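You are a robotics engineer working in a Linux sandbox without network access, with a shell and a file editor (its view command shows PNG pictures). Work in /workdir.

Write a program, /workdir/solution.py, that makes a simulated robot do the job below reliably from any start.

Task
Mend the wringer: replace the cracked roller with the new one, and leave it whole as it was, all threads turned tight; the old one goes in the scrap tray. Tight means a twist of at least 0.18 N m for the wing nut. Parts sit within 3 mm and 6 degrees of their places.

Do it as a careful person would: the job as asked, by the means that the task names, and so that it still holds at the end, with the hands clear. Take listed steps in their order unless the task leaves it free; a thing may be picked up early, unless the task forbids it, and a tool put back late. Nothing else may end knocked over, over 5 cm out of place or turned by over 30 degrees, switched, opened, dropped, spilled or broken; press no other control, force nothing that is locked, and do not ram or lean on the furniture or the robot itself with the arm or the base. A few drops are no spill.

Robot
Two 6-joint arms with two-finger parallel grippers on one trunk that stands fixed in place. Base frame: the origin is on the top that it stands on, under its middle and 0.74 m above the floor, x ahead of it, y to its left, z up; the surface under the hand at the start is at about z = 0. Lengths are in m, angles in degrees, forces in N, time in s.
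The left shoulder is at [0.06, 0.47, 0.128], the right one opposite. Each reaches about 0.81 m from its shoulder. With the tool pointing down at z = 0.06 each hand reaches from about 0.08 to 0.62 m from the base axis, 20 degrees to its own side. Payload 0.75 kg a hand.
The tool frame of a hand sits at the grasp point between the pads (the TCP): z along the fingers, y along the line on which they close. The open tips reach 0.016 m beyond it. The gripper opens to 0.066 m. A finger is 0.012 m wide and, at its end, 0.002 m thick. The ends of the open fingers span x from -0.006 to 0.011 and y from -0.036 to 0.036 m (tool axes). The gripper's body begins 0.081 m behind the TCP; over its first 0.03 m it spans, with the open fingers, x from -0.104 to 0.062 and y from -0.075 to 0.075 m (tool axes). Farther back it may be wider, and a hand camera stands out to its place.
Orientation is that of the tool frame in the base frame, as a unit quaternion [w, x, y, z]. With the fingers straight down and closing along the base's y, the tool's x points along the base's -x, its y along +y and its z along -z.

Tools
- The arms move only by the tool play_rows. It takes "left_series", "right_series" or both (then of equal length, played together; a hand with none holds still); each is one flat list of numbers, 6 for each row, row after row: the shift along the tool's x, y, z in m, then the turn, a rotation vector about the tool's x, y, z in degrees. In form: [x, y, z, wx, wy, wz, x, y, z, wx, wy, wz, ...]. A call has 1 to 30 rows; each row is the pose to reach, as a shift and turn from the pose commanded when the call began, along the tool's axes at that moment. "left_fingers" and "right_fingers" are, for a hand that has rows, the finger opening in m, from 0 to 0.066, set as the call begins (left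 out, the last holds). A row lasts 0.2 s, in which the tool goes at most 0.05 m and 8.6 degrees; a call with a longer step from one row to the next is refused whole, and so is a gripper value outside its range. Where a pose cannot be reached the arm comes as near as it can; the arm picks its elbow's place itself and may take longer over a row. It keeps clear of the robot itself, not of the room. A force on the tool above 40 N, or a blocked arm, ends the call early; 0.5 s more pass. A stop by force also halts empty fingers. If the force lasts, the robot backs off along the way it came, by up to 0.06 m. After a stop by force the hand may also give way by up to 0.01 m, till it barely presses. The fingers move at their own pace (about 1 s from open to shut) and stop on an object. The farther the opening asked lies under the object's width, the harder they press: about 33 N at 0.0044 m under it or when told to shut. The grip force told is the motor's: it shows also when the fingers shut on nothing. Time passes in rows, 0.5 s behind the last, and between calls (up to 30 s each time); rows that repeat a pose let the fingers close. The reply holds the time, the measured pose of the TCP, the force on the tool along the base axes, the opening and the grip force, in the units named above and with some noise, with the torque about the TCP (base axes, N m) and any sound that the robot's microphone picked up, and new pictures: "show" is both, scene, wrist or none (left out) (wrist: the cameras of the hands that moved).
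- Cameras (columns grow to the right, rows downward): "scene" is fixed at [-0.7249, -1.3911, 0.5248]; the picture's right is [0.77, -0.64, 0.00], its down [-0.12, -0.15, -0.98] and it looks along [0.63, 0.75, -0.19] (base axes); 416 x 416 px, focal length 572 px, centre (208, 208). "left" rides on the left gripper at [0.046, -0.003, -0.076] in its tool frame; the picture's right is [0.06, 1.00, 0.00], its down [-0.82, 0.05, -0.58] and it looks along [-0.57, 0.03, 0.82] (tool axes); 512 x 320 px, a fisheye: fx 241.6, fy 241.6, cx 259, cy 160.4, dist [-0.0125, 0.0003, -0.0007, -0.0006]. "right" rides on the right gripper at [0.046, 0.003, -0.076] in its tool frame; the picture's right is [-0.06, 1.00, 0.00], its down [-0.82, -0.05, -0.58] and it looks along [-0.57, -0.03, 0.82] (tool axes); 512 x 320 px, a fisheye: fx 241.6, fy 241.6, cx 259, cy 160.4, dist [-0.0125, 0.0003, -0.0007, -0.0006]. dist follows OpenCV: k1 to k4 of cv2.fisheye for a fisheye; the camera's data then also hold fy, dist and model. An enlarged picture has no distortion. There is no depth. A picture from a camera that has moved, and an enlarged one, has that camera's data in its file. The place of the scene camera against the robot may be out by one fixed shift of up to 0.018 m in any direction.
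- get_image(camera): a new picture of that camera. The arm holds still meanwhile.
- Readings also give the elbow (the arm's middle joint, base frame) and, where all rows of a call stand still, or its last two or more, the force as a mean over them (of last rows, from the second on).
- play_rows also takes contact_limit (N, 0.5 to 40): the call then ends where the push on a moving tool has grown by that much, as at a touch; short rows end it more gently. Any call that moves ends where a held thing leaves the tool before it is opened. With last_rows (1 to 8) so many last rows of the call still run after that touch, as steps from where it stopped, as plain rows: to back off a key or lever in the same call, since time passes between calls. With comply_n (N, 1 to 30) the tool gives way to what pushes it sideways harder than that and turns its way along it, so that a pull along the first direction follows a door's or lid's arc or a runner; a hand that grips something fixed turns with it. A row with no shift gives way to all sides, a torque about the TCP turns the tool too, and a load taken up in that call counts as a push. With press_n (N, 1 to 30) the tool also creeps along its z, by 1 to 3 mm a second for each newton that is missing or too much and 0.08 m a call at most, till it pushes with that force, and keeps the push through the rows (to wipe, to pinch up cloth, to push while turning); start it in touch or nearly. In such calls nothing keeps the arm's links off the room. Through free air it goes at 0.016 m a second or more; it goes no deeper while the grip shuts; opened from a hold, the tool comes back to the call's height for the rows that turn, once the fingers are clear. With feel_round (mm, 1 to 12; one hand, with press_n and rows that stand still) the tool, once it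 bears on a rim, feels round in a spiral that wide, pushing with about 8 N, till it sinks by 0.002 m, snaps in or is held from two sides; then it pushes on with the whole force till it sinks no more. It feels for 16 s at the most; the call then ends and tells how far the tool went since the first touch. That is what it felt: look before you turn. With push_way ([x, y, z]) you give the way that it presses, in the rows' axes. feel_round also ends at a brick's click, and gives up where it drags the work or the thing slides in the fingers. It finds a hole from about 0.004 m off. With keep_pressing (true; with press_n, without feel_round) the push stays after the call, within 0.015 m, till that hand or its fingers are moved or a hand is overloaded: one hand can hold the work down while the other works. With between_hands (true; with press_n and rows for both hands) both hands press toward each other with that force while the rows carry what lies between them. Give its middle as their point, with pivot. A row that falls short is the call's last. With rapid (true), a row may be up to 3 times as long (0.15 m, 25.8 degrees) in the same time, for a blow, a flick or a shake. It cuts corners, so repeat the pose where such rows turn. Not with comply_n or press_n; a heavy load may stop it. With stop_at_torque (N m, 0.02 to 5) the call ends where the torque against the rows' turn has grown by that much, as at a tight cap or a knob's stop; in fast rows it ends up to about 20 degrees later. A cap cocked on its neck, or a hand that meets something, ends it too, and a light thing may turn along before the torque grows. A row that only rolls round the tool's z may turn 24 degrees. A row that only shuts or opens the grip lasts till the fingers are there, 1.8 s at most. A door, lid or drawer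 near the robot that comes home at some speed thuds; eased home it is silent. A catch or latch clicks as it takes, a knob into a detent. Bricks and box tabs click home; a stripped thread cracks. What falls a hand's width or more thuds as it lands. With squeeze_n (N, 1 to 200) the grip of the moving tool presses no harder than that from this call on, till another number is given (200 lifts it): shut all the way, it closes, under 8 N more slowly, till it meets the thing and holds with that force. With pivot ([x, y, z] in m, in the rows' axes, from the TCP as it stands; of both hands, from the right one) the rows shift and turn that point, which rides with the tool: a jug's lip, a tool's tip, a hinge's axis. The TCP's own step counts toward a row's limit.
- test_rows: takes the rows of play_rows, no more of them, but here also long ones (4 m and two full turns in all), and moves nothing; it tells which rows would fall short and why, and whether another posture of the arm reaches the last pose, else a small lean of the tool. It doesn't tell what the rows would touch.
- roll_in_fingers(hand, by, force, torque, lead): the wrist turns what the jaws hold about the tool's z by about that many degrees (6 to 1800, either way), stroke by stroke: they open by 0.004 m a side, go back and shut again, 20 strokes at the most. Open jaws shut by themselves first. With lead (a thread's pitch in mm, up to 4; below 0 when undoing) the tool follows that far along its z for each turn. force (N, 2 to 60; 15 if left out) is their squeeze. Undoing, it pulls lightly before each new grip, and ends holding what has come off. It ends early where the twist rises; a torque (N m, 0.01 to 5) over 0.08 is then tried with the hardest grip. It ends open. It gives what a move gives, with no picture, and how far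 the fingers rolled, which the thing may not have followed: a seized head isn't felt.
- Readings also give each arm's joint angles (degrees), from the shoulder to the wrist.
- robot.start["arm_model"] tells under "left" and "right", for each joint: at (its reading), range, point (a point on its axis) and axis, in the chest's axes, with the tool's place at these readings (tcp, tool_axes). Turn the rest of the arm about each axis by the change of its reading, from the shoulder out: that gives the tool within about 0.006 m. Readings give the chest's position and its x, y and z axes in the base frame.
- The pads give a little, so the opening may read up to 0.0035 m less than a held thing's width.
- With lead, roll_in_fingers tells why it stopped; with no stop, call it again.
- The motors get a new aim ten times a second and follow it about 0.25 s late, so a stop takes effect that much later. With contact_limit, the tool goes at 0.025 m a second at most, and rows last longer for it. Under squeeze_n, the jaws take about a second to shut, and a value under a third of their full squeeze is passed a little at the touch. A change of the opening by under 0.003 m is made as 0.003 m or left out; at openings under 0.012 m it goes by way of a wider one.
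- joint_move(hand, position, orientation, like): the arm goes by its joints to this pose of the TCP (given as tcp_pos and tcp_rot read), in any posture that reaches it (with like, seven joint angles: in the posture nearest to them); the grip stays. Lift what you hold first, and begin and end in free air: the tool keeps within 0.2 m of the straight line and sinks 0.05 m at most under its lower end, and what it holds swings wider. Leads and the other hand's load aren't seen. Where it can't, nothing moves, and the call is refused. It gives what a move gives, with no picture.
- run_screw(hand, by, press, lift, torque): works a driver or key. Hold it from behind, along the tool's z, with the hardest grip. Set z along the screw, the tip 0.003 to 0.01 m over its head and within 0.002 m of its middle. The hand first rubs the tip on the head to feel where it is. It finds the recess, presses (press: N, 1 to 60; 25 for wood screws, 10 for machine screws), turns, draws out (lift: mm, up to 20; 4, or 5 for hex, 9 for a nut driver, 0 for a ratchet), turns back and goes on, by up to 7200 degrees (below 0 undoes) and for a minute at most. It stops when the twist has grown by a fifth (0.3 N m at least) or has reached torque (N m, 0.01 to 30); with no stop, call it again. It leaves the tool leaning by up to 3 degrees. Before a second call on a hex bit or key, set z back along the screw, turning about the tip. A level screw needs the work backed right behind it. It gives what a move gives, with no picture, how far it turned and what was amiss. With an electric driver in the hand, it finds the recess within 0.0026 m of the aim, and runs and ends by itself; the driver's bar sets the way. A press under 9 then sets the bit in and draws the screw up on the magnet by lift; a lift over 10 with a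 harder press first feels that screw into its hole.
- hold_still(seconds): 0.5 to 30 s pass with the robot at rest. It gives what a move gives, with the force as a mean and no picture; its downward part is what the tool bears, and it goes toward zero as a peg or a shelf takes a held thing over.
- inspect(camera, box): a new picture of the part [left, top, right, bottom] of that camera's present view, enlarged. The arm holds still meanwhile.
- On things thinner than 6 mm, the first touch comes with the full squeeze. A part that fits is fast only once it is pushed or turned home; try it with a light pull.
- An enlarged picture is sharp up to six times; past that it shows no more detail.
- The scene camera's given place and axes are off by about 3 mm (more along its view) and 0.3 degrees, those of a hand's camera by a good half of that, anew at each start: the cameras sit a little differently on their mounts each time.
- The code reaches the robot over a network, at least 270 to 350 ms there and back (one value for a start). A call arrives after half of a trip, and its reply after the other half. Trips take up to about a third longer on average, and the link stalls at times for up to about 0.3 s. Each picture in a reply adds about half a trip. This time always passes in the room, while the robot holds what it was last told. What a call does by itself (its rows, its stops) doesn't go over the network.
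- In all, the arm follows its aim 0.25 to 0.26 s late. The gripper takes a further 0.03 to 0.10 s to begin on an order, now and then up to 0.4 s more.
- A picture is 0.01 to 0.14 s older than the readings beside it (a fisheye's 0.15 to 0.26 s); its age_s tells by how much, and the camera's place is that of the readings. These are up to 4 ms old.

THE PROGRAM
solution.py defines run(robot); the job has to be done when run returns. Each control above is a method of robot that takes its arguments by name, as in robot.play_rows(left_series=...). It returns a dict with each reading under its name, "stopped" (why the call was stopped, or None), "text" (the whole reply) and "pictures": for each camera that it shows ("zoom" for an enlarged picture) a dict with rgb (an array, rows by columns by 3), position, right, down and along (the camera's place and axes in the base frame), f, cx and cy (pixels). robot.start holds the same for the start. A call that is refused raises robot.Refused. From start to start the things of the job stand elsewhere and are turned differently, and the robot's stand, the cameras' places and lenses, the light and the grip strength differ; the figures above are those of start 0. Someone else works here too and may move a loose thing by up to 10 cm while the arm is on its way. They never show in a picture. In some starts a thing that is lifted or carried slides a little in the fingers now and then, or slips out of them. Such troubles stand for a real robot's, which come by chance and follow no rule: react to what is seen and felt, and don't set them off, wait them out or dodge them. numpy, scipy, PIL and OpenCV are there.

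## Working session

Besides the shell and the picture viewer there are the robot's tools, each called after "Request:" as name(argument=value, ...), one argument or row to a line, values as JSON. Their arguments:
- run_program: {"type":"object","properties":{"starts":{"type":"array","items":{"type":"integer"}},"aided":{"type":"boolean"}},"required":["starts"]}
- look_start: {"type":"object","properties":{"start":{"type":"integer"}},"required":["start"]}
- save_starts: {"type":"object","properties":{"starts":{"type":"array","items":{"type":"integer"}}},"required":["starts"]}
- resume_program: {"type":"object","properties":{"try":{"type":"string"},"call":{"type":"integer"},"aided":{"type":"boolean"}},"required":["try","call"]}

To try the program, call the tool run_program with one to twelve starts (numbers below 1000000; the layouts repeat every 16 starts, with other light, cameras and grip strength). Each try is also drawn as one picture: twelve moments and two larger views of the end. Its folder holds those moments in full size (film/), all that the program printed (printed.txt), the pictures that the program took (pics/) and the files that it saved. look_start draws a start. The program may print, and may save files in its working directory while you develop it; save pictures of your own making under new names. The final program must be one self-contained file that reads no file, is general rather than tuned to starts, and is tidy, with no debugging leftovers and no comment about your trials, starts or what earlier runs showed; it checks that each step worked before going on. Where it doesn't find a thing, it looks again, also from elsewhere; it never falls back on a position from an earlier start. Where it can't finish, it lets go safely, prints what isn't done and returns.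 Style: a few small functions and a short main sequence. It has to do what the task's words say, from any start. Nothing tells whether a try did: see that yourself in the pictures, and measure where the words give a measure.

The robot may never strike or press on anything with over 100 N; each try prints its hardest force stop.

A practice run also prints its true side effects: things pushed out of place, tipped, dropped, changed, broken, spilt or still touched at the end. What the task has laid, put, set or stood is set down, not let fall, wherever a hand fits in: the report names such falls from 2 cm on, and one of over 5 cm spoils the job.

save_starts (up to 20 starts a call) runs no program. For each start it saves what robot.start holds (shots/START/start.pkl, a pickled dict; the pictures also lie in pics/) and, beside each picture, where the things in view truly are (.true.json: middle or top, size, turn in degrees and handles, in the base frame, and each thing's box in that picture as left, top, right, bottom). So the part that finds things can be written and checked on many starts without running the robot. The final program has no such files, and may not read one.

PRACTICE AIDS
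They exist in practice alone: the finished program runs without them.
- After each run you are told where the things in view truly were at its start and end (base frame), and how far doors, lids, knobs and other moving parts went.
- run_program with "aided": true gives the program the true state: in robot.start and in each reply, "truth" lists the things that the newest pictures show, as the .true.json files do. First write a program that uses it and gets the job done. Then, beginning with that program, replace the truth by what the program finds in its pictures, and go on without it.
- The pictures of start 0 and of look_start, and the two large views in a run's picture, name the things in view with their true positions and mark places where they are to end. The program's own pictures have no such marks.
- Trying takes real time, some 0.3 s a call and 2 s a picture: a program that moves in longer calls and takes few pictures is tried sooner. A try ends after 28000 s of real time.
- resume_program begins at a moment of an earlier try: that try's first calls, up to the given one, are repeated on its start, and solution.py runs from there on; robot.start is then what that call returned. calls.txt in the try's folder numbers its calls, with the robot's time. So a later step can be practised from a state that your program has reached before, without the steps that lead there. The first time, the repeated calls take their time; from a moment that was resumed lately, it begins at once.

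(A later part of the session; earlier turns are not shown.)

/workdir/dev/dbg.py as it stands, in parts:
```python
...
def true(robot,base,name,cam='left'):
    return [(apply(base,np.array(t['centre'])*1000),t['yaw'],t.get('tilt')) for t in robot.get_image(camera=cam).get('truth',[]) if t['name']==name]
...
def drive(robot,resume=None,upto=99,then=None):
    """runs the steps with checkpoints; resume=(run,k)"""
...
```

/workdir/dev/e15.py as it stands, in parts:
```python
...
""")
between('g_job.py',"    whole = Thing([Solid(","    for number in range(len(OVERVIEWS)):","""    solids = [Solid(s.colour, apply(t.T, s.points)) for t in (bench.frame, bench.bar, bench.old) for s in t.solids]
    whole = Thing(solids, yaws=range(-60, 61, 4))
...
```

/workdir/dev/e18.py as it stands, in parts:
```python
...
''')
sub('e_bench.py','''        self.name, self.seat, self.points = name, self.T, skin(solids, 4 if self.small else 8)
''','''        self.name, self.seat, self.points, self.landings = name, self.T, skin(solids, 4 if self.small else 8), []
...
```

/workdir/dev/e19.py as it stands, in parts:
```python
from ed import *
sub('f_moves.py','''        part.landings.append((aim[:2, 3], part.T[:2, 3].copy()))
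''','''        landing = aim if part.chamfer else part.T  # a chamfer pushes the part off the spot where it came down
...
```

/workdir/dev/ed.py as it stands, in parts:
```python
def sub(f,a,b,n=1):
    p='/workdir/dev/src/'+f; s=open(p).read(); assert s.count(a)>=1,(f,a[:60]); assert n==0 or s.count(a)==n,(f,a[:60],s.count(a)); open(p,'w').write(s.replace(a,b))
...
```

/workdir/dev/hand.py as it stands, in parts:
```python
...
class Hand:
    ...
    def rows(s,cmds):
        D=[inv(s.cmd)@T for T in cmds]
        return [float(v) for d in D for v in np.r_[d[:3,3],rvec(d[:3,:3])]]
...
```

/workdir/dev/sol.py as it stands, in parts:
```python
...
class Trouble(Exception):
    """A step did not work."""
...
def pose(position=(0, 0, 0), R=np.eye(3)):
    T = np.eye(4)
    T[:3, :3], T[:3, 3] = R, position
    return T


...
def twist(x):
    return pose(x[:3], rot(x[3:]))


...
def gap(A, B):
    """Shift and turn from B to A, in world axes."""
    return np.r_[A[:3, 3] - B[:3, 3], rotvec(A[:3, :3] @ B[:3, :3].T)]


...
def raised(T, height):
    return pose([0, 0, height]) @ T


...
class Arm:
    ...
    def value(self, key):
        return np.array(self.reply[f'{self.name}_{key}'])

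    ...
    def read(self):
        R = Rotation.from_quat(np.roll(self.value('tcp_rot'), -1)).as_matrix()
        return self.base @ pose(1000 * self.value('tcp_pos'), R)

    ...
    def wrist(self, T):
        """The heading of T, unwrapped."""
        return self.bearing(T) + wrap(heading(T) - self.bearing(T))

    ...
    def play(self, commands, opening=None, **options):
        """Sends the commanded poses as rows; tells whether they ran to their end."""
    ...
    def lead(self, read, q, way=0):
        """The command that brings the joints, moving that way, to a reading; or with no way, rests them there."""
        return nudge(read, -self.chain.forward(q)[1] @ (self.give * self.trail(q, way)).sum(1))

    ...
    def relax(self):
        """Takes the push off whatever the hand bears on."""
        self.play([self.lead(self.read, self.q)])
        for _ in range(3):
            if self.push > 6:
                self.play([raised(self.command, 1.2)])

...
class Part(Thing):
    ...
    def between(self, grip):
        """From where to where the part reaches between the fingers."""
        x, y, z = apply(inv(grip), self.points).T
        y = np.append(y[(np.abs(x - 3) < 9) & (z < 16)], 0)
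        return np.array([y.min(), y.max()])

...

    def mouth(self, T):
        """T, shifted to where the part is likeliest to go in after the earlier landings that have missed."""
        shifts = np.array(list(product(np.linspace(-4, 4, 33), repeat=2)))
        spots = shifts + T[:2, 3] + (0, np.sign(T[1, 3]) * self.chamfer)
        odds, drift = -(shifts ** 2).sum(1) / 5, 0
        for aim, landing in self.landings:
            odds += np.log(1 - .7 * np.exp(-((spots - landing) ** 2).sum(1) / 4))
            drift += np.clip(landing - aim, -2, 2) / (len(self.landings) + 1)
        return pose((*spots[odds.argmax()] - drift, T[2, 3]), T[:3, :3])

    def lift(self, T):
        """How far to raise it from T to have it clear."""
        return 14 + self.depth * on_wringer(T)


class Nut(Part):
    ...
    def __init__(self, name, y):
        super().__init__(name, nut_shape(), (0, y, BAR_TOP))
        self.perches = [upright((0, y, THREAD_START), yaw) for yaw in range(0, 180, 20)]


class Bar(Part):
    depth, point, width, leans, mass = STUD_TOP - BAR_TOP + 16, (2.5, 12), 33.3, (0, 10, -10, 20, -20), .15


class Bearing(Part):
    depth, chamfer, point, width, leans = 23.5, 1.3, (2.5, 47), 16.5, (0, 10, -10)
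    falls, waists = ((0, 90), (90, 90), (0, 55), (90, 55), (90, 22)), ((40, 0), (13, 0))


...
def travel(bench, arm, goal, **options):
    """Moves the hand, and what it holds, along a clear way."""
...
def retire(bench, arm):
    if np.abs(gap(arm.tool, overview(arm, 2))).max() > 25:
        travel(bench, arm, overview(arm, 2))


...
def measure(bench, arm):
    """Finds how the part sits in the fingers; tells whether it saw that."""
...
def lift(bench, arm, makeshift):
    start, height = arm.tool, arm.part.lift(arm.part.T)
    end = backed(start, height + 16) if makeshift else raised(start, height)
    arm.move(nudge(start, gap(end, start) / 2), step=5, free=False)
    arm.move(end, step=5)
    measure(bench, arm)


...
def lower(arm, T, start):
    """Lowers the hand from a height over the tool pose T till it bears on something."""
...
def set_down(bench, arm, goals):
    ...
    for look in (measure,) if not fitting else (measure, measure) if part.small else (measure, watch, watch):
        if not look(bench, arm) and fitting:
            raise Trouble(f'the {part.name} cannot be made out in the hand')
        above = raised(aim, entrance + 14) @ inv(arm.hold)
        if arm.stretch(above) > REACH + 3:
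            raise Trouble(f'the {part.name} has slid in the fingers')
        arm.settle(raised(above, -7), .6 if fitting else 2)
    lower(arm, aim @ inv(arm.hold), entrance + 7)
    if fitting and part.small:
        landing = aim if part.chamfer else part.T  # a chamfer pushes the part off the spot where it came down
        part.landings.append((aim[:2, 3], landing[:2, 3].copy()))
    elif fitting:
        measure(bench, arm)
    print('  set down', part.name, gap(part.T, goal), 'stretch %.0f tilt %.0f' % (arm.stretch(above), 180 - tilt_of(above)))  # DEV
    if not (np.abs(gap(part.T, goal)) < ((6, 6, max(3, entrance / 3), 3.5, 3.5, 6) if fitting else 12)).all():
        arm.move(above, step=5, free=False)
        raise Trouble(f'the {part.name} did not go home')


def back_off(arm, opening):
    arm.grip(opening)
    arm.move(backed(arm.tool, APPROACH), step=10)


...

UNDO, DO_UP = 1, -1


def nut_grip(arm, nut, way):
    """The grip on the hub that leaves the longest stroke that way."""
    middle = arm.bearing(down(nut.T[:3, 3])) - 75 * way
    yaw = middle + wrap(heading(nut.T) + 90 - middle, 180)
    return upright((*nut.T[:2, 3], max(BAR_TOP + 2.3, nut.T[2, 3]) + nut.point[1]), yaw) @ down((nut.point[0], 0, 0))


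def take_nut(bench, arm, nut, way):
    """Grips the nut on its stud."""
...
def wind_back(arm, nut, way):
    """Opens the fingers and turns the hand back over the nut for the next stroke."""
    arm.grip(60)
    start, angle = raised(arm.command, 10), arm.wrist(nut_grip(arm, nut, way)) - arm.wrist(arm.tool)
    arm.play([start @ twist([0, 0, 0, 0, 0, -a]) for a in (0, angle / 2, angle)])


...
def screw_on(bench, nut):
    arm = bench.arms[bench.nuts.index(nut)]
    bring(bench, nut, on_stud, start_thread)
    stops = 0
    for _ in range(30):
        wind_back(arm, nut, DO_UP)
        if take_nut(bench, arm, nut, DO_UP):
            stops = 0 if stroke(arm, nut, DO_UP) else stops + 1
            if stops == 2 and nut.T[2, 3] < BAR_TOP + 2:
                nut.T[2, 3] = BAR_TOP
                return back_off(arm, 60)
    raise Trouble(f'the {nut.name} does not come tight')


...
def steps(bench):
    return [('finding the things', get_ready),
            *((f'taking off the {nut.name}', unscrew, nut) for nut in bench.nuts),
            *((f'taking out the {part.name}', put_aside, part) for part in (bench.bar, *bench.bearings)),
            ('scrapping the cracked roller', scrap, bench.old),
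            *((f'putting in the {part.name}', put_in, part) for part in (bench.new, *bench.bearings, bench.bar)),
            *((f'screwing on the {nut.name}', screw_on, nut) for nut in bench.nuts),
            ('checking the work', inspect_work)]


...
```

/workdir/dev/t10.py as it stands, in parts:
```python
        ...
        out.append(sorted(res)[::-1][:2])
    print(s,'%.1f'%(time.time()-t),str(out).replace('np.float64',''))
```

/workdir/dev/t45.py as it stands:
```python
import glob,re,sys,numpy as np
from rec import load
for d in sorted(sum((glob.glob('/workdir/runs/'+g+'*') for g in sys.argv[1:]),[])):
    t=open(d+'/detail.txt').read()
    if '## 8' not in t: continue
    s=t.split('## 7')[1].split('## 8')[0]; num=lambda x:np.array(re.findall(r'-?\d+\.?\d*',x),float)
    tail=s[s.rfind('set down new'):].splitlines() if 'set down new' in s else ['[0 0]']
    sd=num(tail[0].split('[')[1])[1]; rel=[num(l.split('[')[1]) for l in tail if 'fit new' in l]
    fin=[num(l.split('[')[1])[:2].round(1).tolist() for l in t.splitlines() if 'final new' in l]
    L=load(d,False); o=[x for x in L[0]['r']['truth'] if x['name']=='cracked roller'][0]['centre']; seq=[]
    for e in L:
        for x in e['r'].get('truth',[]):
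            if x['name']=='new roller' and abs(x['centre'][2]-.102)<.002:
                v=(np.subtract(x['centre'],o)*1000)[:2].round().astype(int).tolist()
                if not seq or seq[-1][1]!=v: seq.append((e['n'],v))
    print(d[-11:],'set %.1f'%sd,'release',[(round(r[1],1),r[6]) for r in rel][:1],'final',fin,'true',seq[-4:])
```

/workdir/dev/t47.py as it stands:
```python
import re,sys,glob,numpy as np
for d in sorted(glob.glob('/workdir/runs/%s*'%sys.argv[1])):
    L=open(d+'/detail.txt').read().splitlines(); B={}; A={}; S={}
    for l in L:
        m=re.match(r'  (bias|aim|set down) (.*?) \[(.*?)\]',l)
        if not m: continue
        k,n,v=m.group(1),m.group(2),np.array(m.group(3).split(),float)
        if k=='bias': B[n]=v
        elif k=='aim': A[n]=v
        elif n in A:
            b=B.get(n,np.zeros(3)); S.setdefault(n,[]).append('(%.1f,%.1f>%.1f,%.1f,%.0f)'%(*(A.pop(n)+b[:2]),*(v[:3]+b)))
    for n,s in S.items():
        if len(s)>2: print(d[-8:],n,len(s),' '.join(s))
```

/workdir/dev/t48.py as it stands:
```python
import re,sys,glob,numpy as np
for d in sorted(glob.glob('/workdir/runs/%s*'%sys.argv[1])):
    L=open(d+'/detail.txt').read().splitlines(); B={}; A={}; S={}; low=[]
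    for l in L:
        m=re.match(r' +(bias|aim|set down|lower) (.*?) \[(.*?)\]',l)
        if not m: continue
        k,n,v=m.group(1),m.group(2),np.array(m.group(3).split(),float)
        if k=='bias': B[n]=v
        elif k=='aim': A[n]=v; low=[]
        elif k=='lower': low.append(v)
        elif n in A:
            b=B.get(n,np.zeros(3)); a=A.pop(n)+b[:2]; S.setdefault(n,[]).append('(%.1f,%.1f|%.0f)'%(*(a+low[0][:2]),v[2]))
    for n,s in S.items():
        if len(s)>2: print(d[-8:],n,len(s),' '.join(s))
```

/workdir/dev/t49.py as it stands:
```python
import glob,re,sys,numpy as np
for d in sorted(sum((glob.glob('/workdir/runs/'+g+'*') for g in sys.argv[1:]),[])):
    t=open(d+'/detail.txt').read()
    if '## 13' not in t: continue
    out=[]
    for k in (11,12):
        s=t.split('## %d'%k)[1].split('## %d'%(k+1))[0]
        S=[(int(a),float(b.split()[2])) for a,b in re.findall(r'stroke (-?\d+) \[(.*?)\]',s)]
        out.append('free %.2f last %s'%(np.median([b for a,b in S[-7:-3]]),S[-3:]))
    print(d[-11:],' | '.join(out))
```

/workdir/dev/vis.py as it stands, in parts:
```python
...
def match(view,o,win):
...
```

Request:
run_program(
  starts=[1008,1011,1017,1018,1019],
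  aided=true,
)

```text
start 1008: the program ran to its end; ended at 2147 s after 1037 calls; force stops 0; side effects: none; picture: runs/033_start1008/film.png
truly, at the start (base frame, m): new roller middle [0.311, 0.174, 0.028], turned 35.0 degrees; pressure bar middle [0.31, -0.06, 0.165], turned -90.0 degrees; sprung bearing middle [0.31, 0.071, 0.13], turned -90.0 degrees; sprung bearing middle [0.31, -0.192, 0.13], turned -90.0 degrees; wing nut middle [0.31, 0.1, 0.184], turned -90.0 degrees; wing nut middle [0.31, -0.22, 0.184], turned -90.0 degrees; cracked roller middle [0.31, -0.06, 0.102], turned -90.0 degrees; scrap top [0.36, -0.39, 0.004], turned -90.0 degrees; wringer handwheel middle [0.31, -0.09, 0.057], turned to 0.0 degrees (shut 0.0, open 360.0); roller cradle middle [0.379, 0.241, 0.021], turned 1.0 degrees; wringer leaflet middle [0.587, -0.032, 0.133], turned -95.0 degrees; scrap tray middle [0.36, -0.39, 0.015], turned -90.0 degrees
truly, at the end (base frame, m): new roller middle [0.31, -0.06, 0.102], turned 90.0 degrees; pressure bar middle [0.309, -0.059, 0.165], turned -90.0 degrees; sprung bearing middle [0.31, 0.072, 0.13], turned -90.0 degrees; sprung bearing middle [0.31, -0.192, 0.13], turned -90.0 degrees; wing nut middle [0.31, 0.1, 0.184], turned -149.0 degrees; wing nut middle [0.31, -0.22, 0.184], turned -54.0 degrees; cracked roller middle [0.361, -0.39, 0.027], turned -180.0 degrees; scrap top [0.361, -0.39, 0.004], turned -90.0 degrees; scrap tray middle [0.361, -0.39, 0.015], turned -90.0 degrees; roller cradle middle [0.379, 0.241, 0.021], turned 1.0 degrees; wringer handwheel middle [0.31, -0.09, 0.057], turned to 0.0 degrees (shut 0.0, open 360.0)
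truly, parts that move: wringer handwheel turns from 0 (shut) to 360 (open) degrees: 0 at the start, 0 to 0 on the way, 0 at the end
reached step 14 calls 1037 real 1909 s cpu 129
the right bearing did not go home @ 512 | the right bearing did not go home @ 524 | the right bearing did not go home @ 537 | the right bearing did not go home @ 578 | the right bearing did not go home @ 591 | the right bearing did not go home @ 606 | the right bearing did not go home @ 645

start 1011: the program ran to its end; ended at 2033 s after 1030 calls; force stops 0; side effects: none; picture: runs/033_start1011/film.png
truly, at the start (base frame, m): new roller middle [0.259, 0.102, 0.023], turned -157.0 degrees; pressure bar middle [0.31, -0.11, 0.165], turned -90.0 degrees; sprung bearing middle [0.31, 0.022, 0.13], turned -90.0 degrees; wing nut middle [0.31, 0.05, 0.184], turned -90.0 degrees; wing nut middle [0.31, -0.27, 0.184], turned -90.0 degrees; cracked roller middle [0.31, -0.11, 0.102], turned -90.0 degrees; scrap top [0.36, -0.44, 0.004], turned -90.0 degrees; wringer handwheel middle [0.31, -0.14, 0.057], turned to 0.0 degrees (shut 0.0, open 360.0); wringer leaflet middle [0.583, -0.108, 0.133], turned -88.0 degrees; roller cradle middle [0.291, 0.218, 0.021], turned 21.0 degrees; scrap tray middle [0.36, -0.44, 0.015], turned -90.0 degrees
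truly, at the end (base frame, m): new roller middle [0.31, -0.109, 0.102], turned -90.0 degrees; pressure bar middle [0.311, -0.11, 0.165], turned -90.0 degrees; sprung bearing middle [0.31, 0.022, 0.13], turned -90.0 degrees; sprung bearing middle [0.31, -0.242, 0.13], turned -91.0 degrees; wing nut middle [0.31, 0.05, 0.184], turned 23.0 degrees; wing nut middle [0.31, -0.27, 0.184], turned -61.0 degrees; cracked roller middle [0.366, -0.438, 0.027], turned -180.0 degrees; scrap top [0.361, -0.439, 0.004], turned -90.0 degrees; scrap tray middle [0.361, -0.439, 0.015], turned -90.0 degrees; roller cradle middle [0.291, 0.218, 0.021], turned 21.0 degrees; wringer handwheel middle [0.31, -0.14, 0.057], turned to 0.0 degrees (shut 0.0, open 360.0)
truly, parts that move: wringer handwheel turns from 0 (shut) to 360 (open) degrees: 0 at the start, 0 to 0 on the way, 0 at the end
reached step 14 calls 1030 real 1828 s cpu 122
the right bearing did not go home @ 513 | the right bearing did not go home @ 528 | the right bearing did not go home @ 543 | the right bearing did not go home @ 584 | the right bearing did not go home @ 596 | the right bearing did not go home @ 611

start 1017: the program ran to its end; ended at 1842 s after 955 calls; force stops 0; side effects: none; picture: runs/033_start1017/film.png
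truly, at the start (base frame, m): new roller middle [0.232, 0.054, 0.023], turned 86.0 degrees; pressure bar middle [0.31, -0.06, 0.165], turned -90.0 degrees; sprung bearing middle [0.31, 0.071, 0.13], turned -90.0 degrees; sprung bearing middle [0.31, -0.192, 0.13], turned -90.0 degrees; wing nut middle [0.31, 0.1, 0.184], turned -90.0 degrees; wing nut middle [0.31, -0.22, 0.184], turned -90.0 degrees; cracked roller middle [0.31, -0.06, 0.102], turned -90.0 degrees; scrap top [0.36, -0.39, 0.004], turned -90.0 degrees; wringer handwheel middle [0.31, -0.09, 0.057], turned to 0.0 degrees (shut 0.0, open 360.0); wringer leaflet middle [0.509, -0.089, 0.133], turned -92.0 degrees; roller cradle middle [0.35, 0.24, 0.021], turned 0.0 degrees; scrap tray middle [0.36, -0.39, 0.015], turned -90.0 degrees
truly, at the end (base frame, m): new roller middle [0.31, -0.061, 0.102], turned 90.0 degrees; pressure bar middle [0.31, -0.059, 0.165], turned -90.0 degrees; sprung bearing middle [0.31, 0.071, 0.13], turned -90.0 degrees; sprung bearing middle [0.31, -0.191, 0.13], turned -90.0 degrees; wing nut middle [0.31, 0.1, 0.184], turned -156.0 degrees; wing nut middle [0.31, -0.22, 0.184], turned -69.0 degrees; cracked roller middle [0.362, -0.39, 0.027], turned -180.0 degrees; scrap top [0.361, -0.39, 0.004], turned -90.0 degrees; scrap tray middle [0.361, -0.39, 0.015], turned -90.0 degrees; roller cradle middle [0.35, 0.24, 0.021], turned 0.0 degrees; wringer handwheel middle [0.31, -0.09, 0.057], turned to 0.0 degrees (shut 0.0, open 360.0); wringer leaflet middle [0.509, -0.089, 0.133], turned -92.0 degrees
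truly, parts that move: wringer handwheel turns from 0 (shut) to 360 (open) degrees: 0 at the start, 0 to 0 on the way, 0 at the end
reached step 14 calls 955 real 1621 s cpu 108
the pressure bar has slipped out of the fingers @ 284 | the new roller has slipped out of the fingers @ 431 | the new roller did not go home @ 483 | the left wing nut did not go home @ 641

start 1018: the program ran to its end; ended at 1914 s after 976 calls; force stops 0; side effects: none; picture: runs/033_start1018/film.png
truly, at the start (base frame, m): new roller middle [0.289, 0.228, 0.029], turned 122.0 degrees; pressure bar middle [0.31, -0.06, 0.165], turned -90.0 degrees; sprung bearing middle [0.31, 0.072, 0.13], turned -90.0 degrees; sprung bearing middle [0.31, -0.192, 0.13], turned -90.0 degrees; wing nut middle [0.31, 0.1, 0.184], turned -90.0 degrees; wing nut middle [0.31, -0.22, 0.184], turned -90.0 degrees; cracked roller middle [0.31, -0.06, 0.102], turned -90.0 degrees; scrap top [0.36, -0.39, 0.004], turned -90.0 degrees; wringer handwheel middle [0.31, -0.09, 0.057], turned to 0.0 degrees (shut 0.0, open 360.0); roller cradle middle [0.321, 0.277, 0.021], turned -2.0 degrees; wringer leaflet middle [0.565, -0.039, 0.133], turned -98.0 degrees; scrap tray middle [0.36, -0.39, 0.015], turned -90.0 degrees
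truly, at the end (base frame, m): new roller middle [0.31, -0.058, 0.102], turned 90.0 degrees; pressure bar middle [0.309, -0.06, 0.165], turned -90.0 degrees; sprung bearing middle [0.311, 0.071, 0.13], turned -90.0 degrees; sprung bearing middle [0.31, -0.191, 0.13], turned -90.0 degrees; wing nut middle [0.31, 0.1, 0.184], turned 29.0 degrees; wing nut middle [0.31, -0.22, 0.184], turned 126.0 degrees; cracked roller middle [0.363, -0.388, 0.027], turned 180.0 degrees; scrap top [0.36, -0.389, 0.004], turned -90.0 degrees; scrap tray middle [0.36, -0.389, 0.015], turned -90.0 degrees; roller cradle middle [0.321, 0.278, 0.021], turned -3.0 degrees; wringer handwheel middle [0.31, -0.09, 0.057], turned to 0.0 degrees (shut 0.0, open 360.0)
truly, parts that move: wringer handwheel turns from 0 (shut) to 360 (open) degrees: 0 at the start, 0 to 0 on the way, 0 at the end
reached step 14 calls 976 real 1694 s cpu 103
the left bearing did not go home @ 491 | the left wing nut is not where it was @ 584 | the thread did not take the left wing nut @ 622 | the thread did not take the left wing nut @ 641 | the right wing nut did not go home @ 786

start 1019: the program ran to its end; ended at 1809 s after 917 calls; force stops 0; side effects: none; picture: runs/033_start1019/film.png
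truly, at the start (base frame, m): new roller middle [0.226, 0.201, 0.031], turned -33.0 degrees; pressure bar middle [0.31, -0.11, 0.165], turned -90.0 degrees; sprung bearing middle [0.31, 0.021, 0.13], turned -90.0 degrees; sprung bearing middle [0.31, -0.242, 0.13], turned -90.0 degrees; wing nut middle [0.31, 0.05, 0.184], turned -90.0 degrees; wing nut middle [0.31, -0.27, 0.184], turned -90.0 degrees; cracked roller middle [0.31, -0.11, 0.102], turned -90.0 degrees; scrap top [0.36, -0.44, 0.004], turned -90.0 degrees; wringer handwheel middle [0.31, -0.14, 0.057], turned to 0.0 degrees (shut 0.0, open 360.0); wringer leaflet middle [0.492, -0.12, 0.133], turned -91.0 degrees; scrap tray middle [0.36, -0.44, 0.015], turned -90.0 degrees; roller cradle middle [0.28, 0.219, 0.021], turned 11.0 degrees
truly, at the end (base frame, m): new roller middle [0.311, -0.109, 0.102], turned -90.0 degrees; pressure bar middle [0.309, -0.11, 0.165], turned -90.0 degrees; sprung bearing middle [0.309, 0.022, 0.13], turned -90.0 degrees; sprung bearing middle [0.31, -0.242, 0.13], turned -91.0 degrees; wing nut middle [0.31, 0.05, 0.184], turned -35.0 degrees; wing nut middle [0.31, -0.27, 0.184], turned 97.0 degrees; cracked roller middle [0.365, -0.439, 0.027], turned -179.0 degrees; scrap top [0.361, -0.44, 0.004], turned -90.0 degrees; scrap tray middle [0.361, -0.44, 0.015], turned -90.0 degrees; roller cradle middle [0.28, 0.219, 0.021], turned 11.0 degrees; wringer handwheel middle [0.31, -0.14, 0.057], turned to 0.0 degrees (shut 0.0, open 360.0); wringer leaflet middle [0.492, -0.12, 0.133], turned -91.0 degrees
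truly, parts that move: wringer handwheel turns from 0 (shut) to 360 (open) degrees: 0 at the start, 0 to 0 on the way, 0 at the end
reached step 14 calls 917 real 1625 s cpu 96
the left bearing did not go home @ 468 | the thread did not take the left wing nut @ 582 | the thread did not take the left wing nut @ 596
```

```bash
cd /workdir; cp dev/old/final31.py solution.py; for d in runs/033*; do echo $d; grep "  TW" $d/detail.txt | sed 's/ wing nut//; s/\.0 / /g' | cut -c1-260; done; python3 dev/t49.py 033; cd dev; python3 t45.py 033 | sed 's/np.float64//g' | cut -c1-170; python3 t47.py 033; python3 t48.py 033
```

```text
runs/033_start1008
  TW left 0:0.03:-132 3:0.17:-133 7:0.11:-133 11:0.11:-133 15:0.07:-133 19:0.05:-133 23:0.17:-133 26:0.24:-136 30:0.30:-138 34:0.35:-141 39:0.36:-141 43:0.28:-142 47:0.49:-143 50:0.55:-145 54:0.59:-149.0
  TW right 0:-0.03:-49 3:0.16:-49 7:0.10:-49 11:0.04:-49 15:-0.01:-48 19:0.08:-48 23:0.22:-49 27:0.39:-49 30:0.33:-49 35:0.28:-49 38:0.53:-50 42:0.63:-53.0
runs/033_start1011
  TW left 0:0.01:40 3:0.19:40 7:0.16:40 11:0.17:40 15:0.08:40 19:0.03:40 23:0.18:40 26:0.26:38 31:0.34:36 34:0.30:35 39:0.33:34 43:0.38:34 46:0.43:31 50:0.44:27 54:0.49:23.0
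  TW right 0:0.07:-55 3:0.19:-55 7:0.14:-55 11:0.12:-55 15:0.08:-55 19:0.07:-55 23:0.21:-55 27:0.33:-55 31:0.34:-56 35:0.26:-56 38:0.45:-57 42:0.61:-60.0
runs/033_start1017
  TW left 0:0.02:-143 3:0.14:-143 7:0.10:-143 11:0.10:-143 15:0.06:-143 19:0.05:-143 23:0.15:-143 27:0.31:-143 31:0.28:-143 35:0.27:-144 39:0.45:-144 42:0.49:-148 46:0.60:-152 50:0.66:-155.0
  TW right 0:0.03:-67 3:0.17:-67 7:0.14:-67 11:0.10:-67 15:0.08:-67 19:0.04:-67 23:0.14:-67 27:0.33:-67 31:0.36:-68 34:0.66:-69.0
runs/033_start1018
  TW left 0:-0.05:44 3:0.20:44 7:0.15:44 11:0.16:44 15:0.03:44 19:0.03:44 23:0.18:43 27:0.28:42 31:0.33:40 34:0.45:37 38:0.48:35 42:0.52:32 46:0.68:29.0
  TW right 0:0.01:130 3:0.17:130 7:0.14:130 11:0.12:130 15:0.03:130 19:0.07:130 23:0.23:130 27:0.35:130 30:0.49:130 34:0.65:127.0
runs/033_start1019
  TW left 0:-0.03:-22 3:0.17:-23 7:0.15:-23 11:0.12:-23 15:0.02:-23 19:0.05:-22 23:0.18:-23 27:0.30:-23 31:0.25:-23 35:0.26:-23 39:0.36:-26 42:0.45:-28 46:0.58:-31 50:0.67:-35.0
  TW right 0:0.04:106 3:0.10:106 7:0.17:106 11:0.11:106 15:0.06:106 19:0.05:106 23:0.23:106 27:0.34:105 31:0.29:105 35:0.34:105 38:0.58:105 42:0.54:101 46:0.80:97.0
3_start1008 free 0.11 last [(-179, 0.08), (-37, -0.1), (-28, -0.04)] | free 0.08 last [(-180, 0.1), (-41, -0.05), (-39, -0.02)]
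3_start1011 free 0.10 last [(-179, 0.09), (-35, -0.12), (-32, -0.06)] | free 0.08 last [(-180, 0.09), (-43, -0.04), (-34, -0.12)]
3_start1017 free 0.08 last [(-180, 0.11), (-46, -0.15), (-36, -0.11)] | free 0.08 last [(-180, 0.11), (-82, -0.13), (-30, -0.13)]
3_start1018 free 0.11 last [(-180, 0.15), (-37, -0.05), (-28, -0.14)] | free 0.08 last [(-180, 0.12), (-42, -0.1), (-29, -0.14)]
3_start1019 free 0.07 last [(-179, 0.09), (-98, -0.11), (-31, -0.02)] | free 0.08 last [(-179, 0.07), (-65, -0.13), (-38, -0.08)]
3_start1008 set -0.8 release [((0.8), (1.0))] final [] true [(439, [0, 1]), (440, [1, -1]), (441, [0, -1]), (447, [0, 0])]
3_start1011 set 1.1 release [((0.7), (0.98))] final [] true [(442, [0, 0]), (443, [0, 1]), (450, [0, 0]), (451, [0, 1])]
3_start1017 set 1.1 release [((-0.7), (1.0))] final [] true [(502, [1, -1]), (507, [0, -1]), (509, [-1, -1]), (539, [0, -1])]
3_start1018 set 1.4 release [((1.0), (0.99))] final [] true [(449, [0, 1]), (462, [0, 2])]
3_start1019 set -0.2 release [((-0.8), (0.96))] final [] true [(438, [1, 1])]
tart1008 right bearing 8 (0.0,-1.3>0.5,5.0,18) (-1.2,-1.8>-0.0,1.4,21) (1.5,-0.8>0.0,2.8,18) (-0.8,0.5>-0.0,1.1,17) (0.8,-3.0>1.8,1.0,22) (1.0,0.7>0.5,3.8,18) (-1.2,-3.3>0.2,6.0,18) (-2.5,-0.6>-0.1,1.3,0)
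tart1011 right bearing 7 (0.0,-1.3>0.8,4.4,20) (-1.2,-1.8>1.2,7.2,19) (1.5,-0.8>1.0,3.4,19) (-0.8,0.5>0.9,2.2,18) (0.8,-3.0>1.9,0.1,22) (1.0,0.7>0.0,3.0,18) (-1.2,-3.3>-0.3,0.5,0)
tart1018 left wing nut 3 (0.0,0.0>0.4,0.3,3) (-1.2,-0.6>-1.5,-1.1,3) (-0.8,1.3>-0.6,0.6,-0)
tart1019 left wing nut 3 (0.0,0.0>-0.2,-0.0,2) (1.3,0.3>1.6,-0.3,2) (-1.0,1.4>-0.4,0.7,-1)
tart1008 right bearing 8 (-0.2,-1.0|18) (-1.1,-2.2|21) (0.1,-0.9|18) (0.0,1.0|17) (0.3,-2.6|22) (0.3,0.7|18) (-1.7,-4.6|18) (-1.5,0.0|0)
tart1011 right bearing 7 (0.6,-0.8|20) (-1.1,-2.9|19) (2.0,-1.1|19) (-0.7,0.4|18) (1.2,-3.7|22) (1.6,1.0|18) (-0.1,-1.6|0)
tart1018 left wing nut 3 (0.2,0.7|3) (-2.2,-0.1|3) (-0.6,2.6|-0)
tart1019 left wing nut 3 (-0.3,0.4|2) (1.1,-0.1|2) (-0.4,1.2|-1)
```

```bash
cd /workdir; for d in runs/02[678]* runs/033*; do [ -f $d/detail.txt ] && echo -n "$(grep -c 'left bearing did not go' $d/detail.txt)/$(grep -c 'right bearing did not go' $d/detail.txt) "; done; echo; awk '/^## 9/{s=1} /^## 10/{s=0} s' runs/033_start1008/detail.txt | grep -E "aim|lower|set down|fit right|^!!|plan" | sed -E 's/ +/ /g; s/(\.[0-9])[0-9]+/\1/g' | cut -c1-100 | head -42; cat dev/tr.py
```

```text
1/0 1/0 0/3 0/1 0/0 0/0 0/1 0/0 0/0 0/0 0/0 0/0 0/0 0/2 0/0 0/0 0/0 0/0 0/0 0/0 1/0 1/0 0/0 0/1 0/0 0/0 0/0 1/0 0/1 0/0 0/0 0/0 0/0 0/0 0/0 0/1 0/7 0/6 0/0 1/0 1/0 
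 plan right bearing right False 6 26 tilt 0 [ 0. 2. 47.] [-9. 9.]
 fit right bearing [-0.1 0.1 -0.5 0.0 -0. 0.1] 0.8 81
 fit right bearing [-0.1 0.9 0.5 0.3 0.1 -2.4] 0.8 121
 fit right bearing [-0.1 -0.0 0.7 0.2 0.0 0.8] 0.6 344
 aim right bearing [ 0. -1.3]
 fit right bearing [ 0.1 0.2 -0.0 0.5 -0.1 -1.3 ] 0.7 121
 fit right bearing [ 0.0 0.2 -0.0 0.1 -0.2 -1.0] 0.5 338
 fit right bearing [ 0.4 -0.4 -0.3 0.0 -0.0 0.6] 0.7 122
 fit right bearing [-0.3 0.2 -0.0 0.0 0.1 -0.1 ] 0.5 340
 lower 22.9 [-0.2 0.3 1.3] [3.1 2.9 0.9]
 lower 15.2 [-0.9 1.1 5.2] [0.1 0.2 2.6]
 lower 7.6 [-0.0 5.1 10.2] [-0.3 3.1 7.9]
 set down right bearing [ 0.5 5.0 17.7 1.4 -0.7 0.2] stretch 457 tilt 1
!! at call 512
 aim right bearing [-1.2 -1.8 ]
 fit right bearing [ 0.0 -8.8 2.6 -15.0 -0.6 -2.6] 0.6 125 0.3 0.6 0.1 0.6 0.0 0.2 0.3 0.1 0.5
 fit right bearing [-0.0 0.2 -0.5 -0.0 -0.0 -0.2] 0.5 345
 fit right bearing [ 0.0 0.5 0.0 0.1 -0.1 0.7] 0.7 113 0.7 0.6 0.7 0.2 0.3 0.5 0.4 0.3 0.2
 fit right bearing [ 0.1 -0.2 0.4 -0.1 0.0 -0.5] 0.5 308
 lower 22.9 [ 0.1 -0.4 1.4] [-2.2 -0.4 -0.1]
 lower 15.2 [1.0 2.6 5.8] [1.8 2.6 5. ]
 set down right bearing [-0.0 1.4 21.0 0.7 -0.2 -0.1] stretch 421 tilt 14
!! at call 524
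 aim right bearing [ 1.5 -0.8]
 fit right bearing [-0.0 -2.5 0.5 -4.6 -0.4 -0.5] 0.5 120 0.5 0.6 0.4 0.5 0.3 0.3 0.5 0.2 0.5
 fit right bearing [ 0.1 -1. -0.2 -1.8 -0.3 -1.3] 0.4 330
 fit right bearing [ 0.0 -0.4 -0.3 -0.3 -0.0 -0.2] 0.6 114 0.6 0.6 0.5 0.4 0.2 0.5 0.5 0.3 0.3
 fit right bearing [ 0.0 0.4 0.0 0.1 -0.1 -0.9] 0.5 307
 lower 22.9 [-1.4 -0.1 -0.3] [-0.1 1.3 -0.2]
 lower 15.2 [-0.9 1.7 4.8] [-0.5 -1.9 5.7]
 lower 7.6 [-1.7 2.5 10.7 ] [-2.3 -3.6 13.1]
 set down right bearing [ 0.0 2.7 18.3 1.2 -0.3 0.0] stretch 411 tilt 21
!! at call 537
 fit right bearing [ 0.0 0.2 -0.1 0.4 0.1 -0.4] 0.6 128 0.6 0.5 0.6 0.4 0.3 0.5 0.4 0.3 0.3
 fit right bearing [ 0.1 -0.1 0.4 -0.0 -0.2 -0.4] 0.5 350
 lower 0.0 [ 0.9 -0.2 0.6 ] [0.9 0.4 0.1]
 lower -3.0 [ 0.9 -0.1 3.5] [-1.4 -2.1 3.2]
 lower -5.0 [2.1 0.6 5.5] [ 2.1 -0.9 6.8]
 set down right bearing [ 2.5 0.8 0.5 0.2 -0.4 -0.2] stretch 414 tilt 20
 fit right bearing [ 1.2 -0.5 -0.9 0.0 -0.0 -2.0] 0.7 102
 plan right bearing right False 6 26 tilt 0 [ 0. 2. 47.] [-9. 9.]
 fit right bearing [ 0.1 0.1 -0.8 0.0 0. -0.4] 0.8 81
"""tr.py RUN a b word: truth of things (world frame) in calls a..b"""
import sys,numpy as np
from rec import load
np.set_printoptions(precision=1,suppress=True,linewidth=200)
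L=load(sys.argv[1],False); a,b=int(sys.argv[2]),int(sys.argv[3])
w=[t for e in L[:1] for t in e['r']['truth'] if t['name']=='wringer']
o=np.array(w[0]['centre'])*(1,1,0) if w else np.zeros(3)
last=None
for e in L:
    if a<=e['n']<=b and e['r'].get('pictures'):
        s=' | '.join(f"{t['name']} {(np.array(t['centre'])-o)*1000} yaw {t['yaw']} tilt {t.get('tilt')}" for t in e['r'].get('truth',[]) if sys.argv[4] in t['name'])
        if s!=last: print(e['n'],e['kw'].get('camera'),s)
        last=s
```

```bash
cd /workdir; for r in 029 031; do for d in runs/$r*; do echo -n "$(grep -c 'left bearing did not go' $d/detail.txt)/$(grep -c 'right bearing did not go' $d/detail.txt) "; done; echo; done; grep -h "bias.*bearing" runs/029*/detail.txt | sed 's/.*\[//; s/\]//' | awk '{printf "%s ", $2}'; echo
cat > dev/t50.py <<'E'
"""first arrival (outward +) of bearings and the outcome, for attempts with a fresh grip"""
import re,sys,glob,numpy as np
R=[]
for d in sorted(sum((glob.glob('/workdir/runs/'+g+'*') for g in sys.argv[1:]),[])):
    try: L=open(d+'/detail.txt').read().splitlines()
    except FileNotFoundError: continue
    B={}; low=[]; aim=None; fresh=True
    for l in L:
        if l.startswith('  plan'): fresh=True
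        m=re.match(r' +(bias|aim|set down|lower|stuck) (.*?) \[(.*?)\]',l)
        if not m: continue
        k,n,v=m.group(1),m.group(2),np.array(m.group(3).split(),float)
        if k=='bias': B[n]=v
        elif k=='aim': aim=v
        elif k=='lower': low.append((float(n),v))
        elif k=='set down':
            if 'bearing' in n and low and low[0][0]>20:
                s=1 if 'left' in n else -1
                a=(aim if aim is not None else np.array([0,1.3*s]))+B.get(n,np.zeros(3))[:2]
                p=a+low[0][1][:2]; R.append((p[0],p[1]*s,v[2],fresh,s)); fresh=False
            low=[]; aim=None
R=np.array(R)
for lo in np.arange(-2,5,.75):
    k=(R[:,1]>=lo)&(R[:,1]<lo+.75); f=k&(R[:,3]>0); g=k&(R[:,3]==0)
    print('%.2f..'%lo,'fresh %d/%d'%((R[f,2]<8).sum(),f.sum()),'again %d/%d'%((R[g,2]<8).sum(),g.sum()),'heights',np.sort(R[k&(R[:,2]>8),2]).round().astype(int).tolist())
E
python3 dev/t50.py 027 028 029 031 033
```

```text
4/1 0/0 2/0 0/0 0/2 2/0 0/0 0/1 
1/0 0/1 1/1 14/1 1/1 8/0 0/1 0/1 
-1.8 1.8 1.5 1.8 -1.8 1.8 1.5 1.8 -1.8 1.8 1.5 1.8 -1.8 1.8 1.5 1.8 
-2.00.. fresh 1/9 again 1/3 heights [17, 17, 18, 18, 19, 19, 19, 19, 19, 19]
-1.25.. fresh 5/12 again 5/9 heights [17, 17, 17, 18, 18, 18, 18, 19, 19, 19, 20]
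-0.50.. fresh 5/7 again 4/4 heights [17, 18]
0.25.. fresh 15/19 again 10/11 heights [18, 18, 20, 20, 22]
1.00.. fresh 17/19 again 3/5 heights [19, 19, 19, 19]
1.75.. fresh 6/10 again 1/3 heights [18, 19, 19, 21, 22, 23]
2.50.. fresh 2/5 again 1/4 heights [19, 21, 21, 21, 22, 22]
3.25.. fresh 0/3 again 1/3 heights [19, 22, 22, 22, 22]
4.00.. fresh 0/1 again 0/2 heights [18, 20, 22]
4.75.. fresh 0/2 again 0/2 heights [21, 21, 22, 23]
```

```bash
cd /workdir/dev; cat > e20.py <<'E'
from ed import *
between('e_bench.py','    def mouth(self, T):','    def lift(self, T):','''    def mouth(self, T):
        """Where to lower it, to have it go in at T."""
        return pose([0, np.sign(T[1, 3]) * self.chamfer, 0]) @ T

''')
sub('e_bench.py','''for yaw in range(0, 180, 20)]
''','''for yaw in range(0, 180, 20)]

    def mouth(self, T):
        """T, shifted to where the stud is likeliest to be after the landings that have missed it."""
        shifts = np.array(list(product(np.linspace(-4, 4, 33), repeat=2)))
        odds, drift = -(shifts ** 2).sum(1) / 5, 0
        for aimed, landed in self.landings:
            odds += np.log(1 - .7 * np.exp(-((shifts - landed) ** 2).sum(1) / 4))
            drift += np.clip(landed - aimed, -2, 2) / (len(self.landings) + 1)
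        return pose([*shifts[odds.argmax()] - drift, 0]) @ T
''')
sub('e_bench.py','23.5, 1.3, (2.5, 47)','23.5, 1, (2.5, 47)')
between('f_moves.py','''    if fitting and part.small:
        landing''',"    print('  set down'",'''    if fitting:
        part.landings.append((gap(aim, goal)[:2], gap(part.T, goal)[:2]))
        if not part.small:
            measure(bench, arm)
''')
sub('g_job.py','''UNDO, DO_UP = 1, -1
''','''UNDO, DO_UP = 1, -1
FINAL_TWIST = .5  # N m as read, the wrist's friction included
''')
sub('g_job.py','''    raise Trouble(f'the {nut.name} does not come tight')
''','''    raise Trouble(f'the {nut.name} does not come down on the bar')


def tighten(bench, nut):
    """Turns the nut on by small steps till it bears the final twist."""
    arm = bench.arms[bench.nuts.index(nut)]
    travel(bench, arm, raised(nut_grip(arm, nut, DO_UP), 30), opening=60)
    for _ in range(8):
        if take_nut(bench, arm, nut, DO_UP):
            start = arm.command
            for angle in range(16, 120, 2):
                if not arm.play([start @ twist([0, 0, 0, 0, 0, angle])] * 2):
                    break
                print('   twist', angle, arm.value('wrist_torque'), arm.value('contact_force'))  # DEV
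                if arm.value('wrist_torque')[2] > FINAL_TWIST:
                    arm.relax()
                    return back_off(arm, 60)
        wind_back(arm, nut, DO_UP)
    raise Trouble(f'the {nut.name} does not come tight')
''')
sub('g_job.py','''            ('checking the work\'''','''            *((f'tightening the {nut.name}', tighten, nut) for nut in bench.nuts),
            ('checking the work\'''')
E
python3 e20.py && python3 build.py && cp sol.py old/sol32.py && cp final.py old/final32.py
cat > exp18.py <<'E'
from dbg import *
def twist_test(b):
    far=sum(map(ord,str(b.arms[0].robot.start['left_tcp_pos'])))%3==0
    for arm,nut in zip(b.arms,b.nuts):
        travel(b,arm,raised(nut_grip(arm,nut,DO_UP),30),opening=60)
        take_nut(b,arm,nut,DO_UP)
        start=arm.command; w=arm.wrist(arm.tool); rows=[]
        for a in range(20,120,4):
            ok=arm.play([start@twist([0,0,0,0,0,a])]*3)
            tq=arm.value('wrist_torque')[2]; snd=[l for l in arm.reply['text'].splitlines() if 'crack' in l.lower() or 'sound' in l.lower()]
            t=min(true(arm.robot,arm.base,'wing nut',arm.name) or [(np.zeros(3),None)],key=lambda t:norm(t[0]-nut.T[:3,3]))
            rows.append('%d:%.2f:%s%s'%(w-arm.wrist(arm.tool),tq,t[1],snd or ''))
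            if tq>(1.5 if far else .7) or not ok or snd: break
        print('  TW',nut.name,' '.join(rows))
        arm.play([arm.lead(arm.read,arm.q)]); back_off(arm,60); retire(b,arm)
E
timeout 500 python3 mock.py q 12 2>&1 | tail -3 | cut -c1-200
cd ..; cat > solution.py <<'E'
import sys; sys.path.insert(0,'/workdir/dev')
from exp18 import *
def run(robot):
    drive(robot,then=twist_test)
E
```

```text
  File "/workdir/dev/mock.py", line 50, in dry
  File "/workdir/dev/sol.py", line 1507, in tighten
sol.Trouble: the left wing nut does not come tight
```

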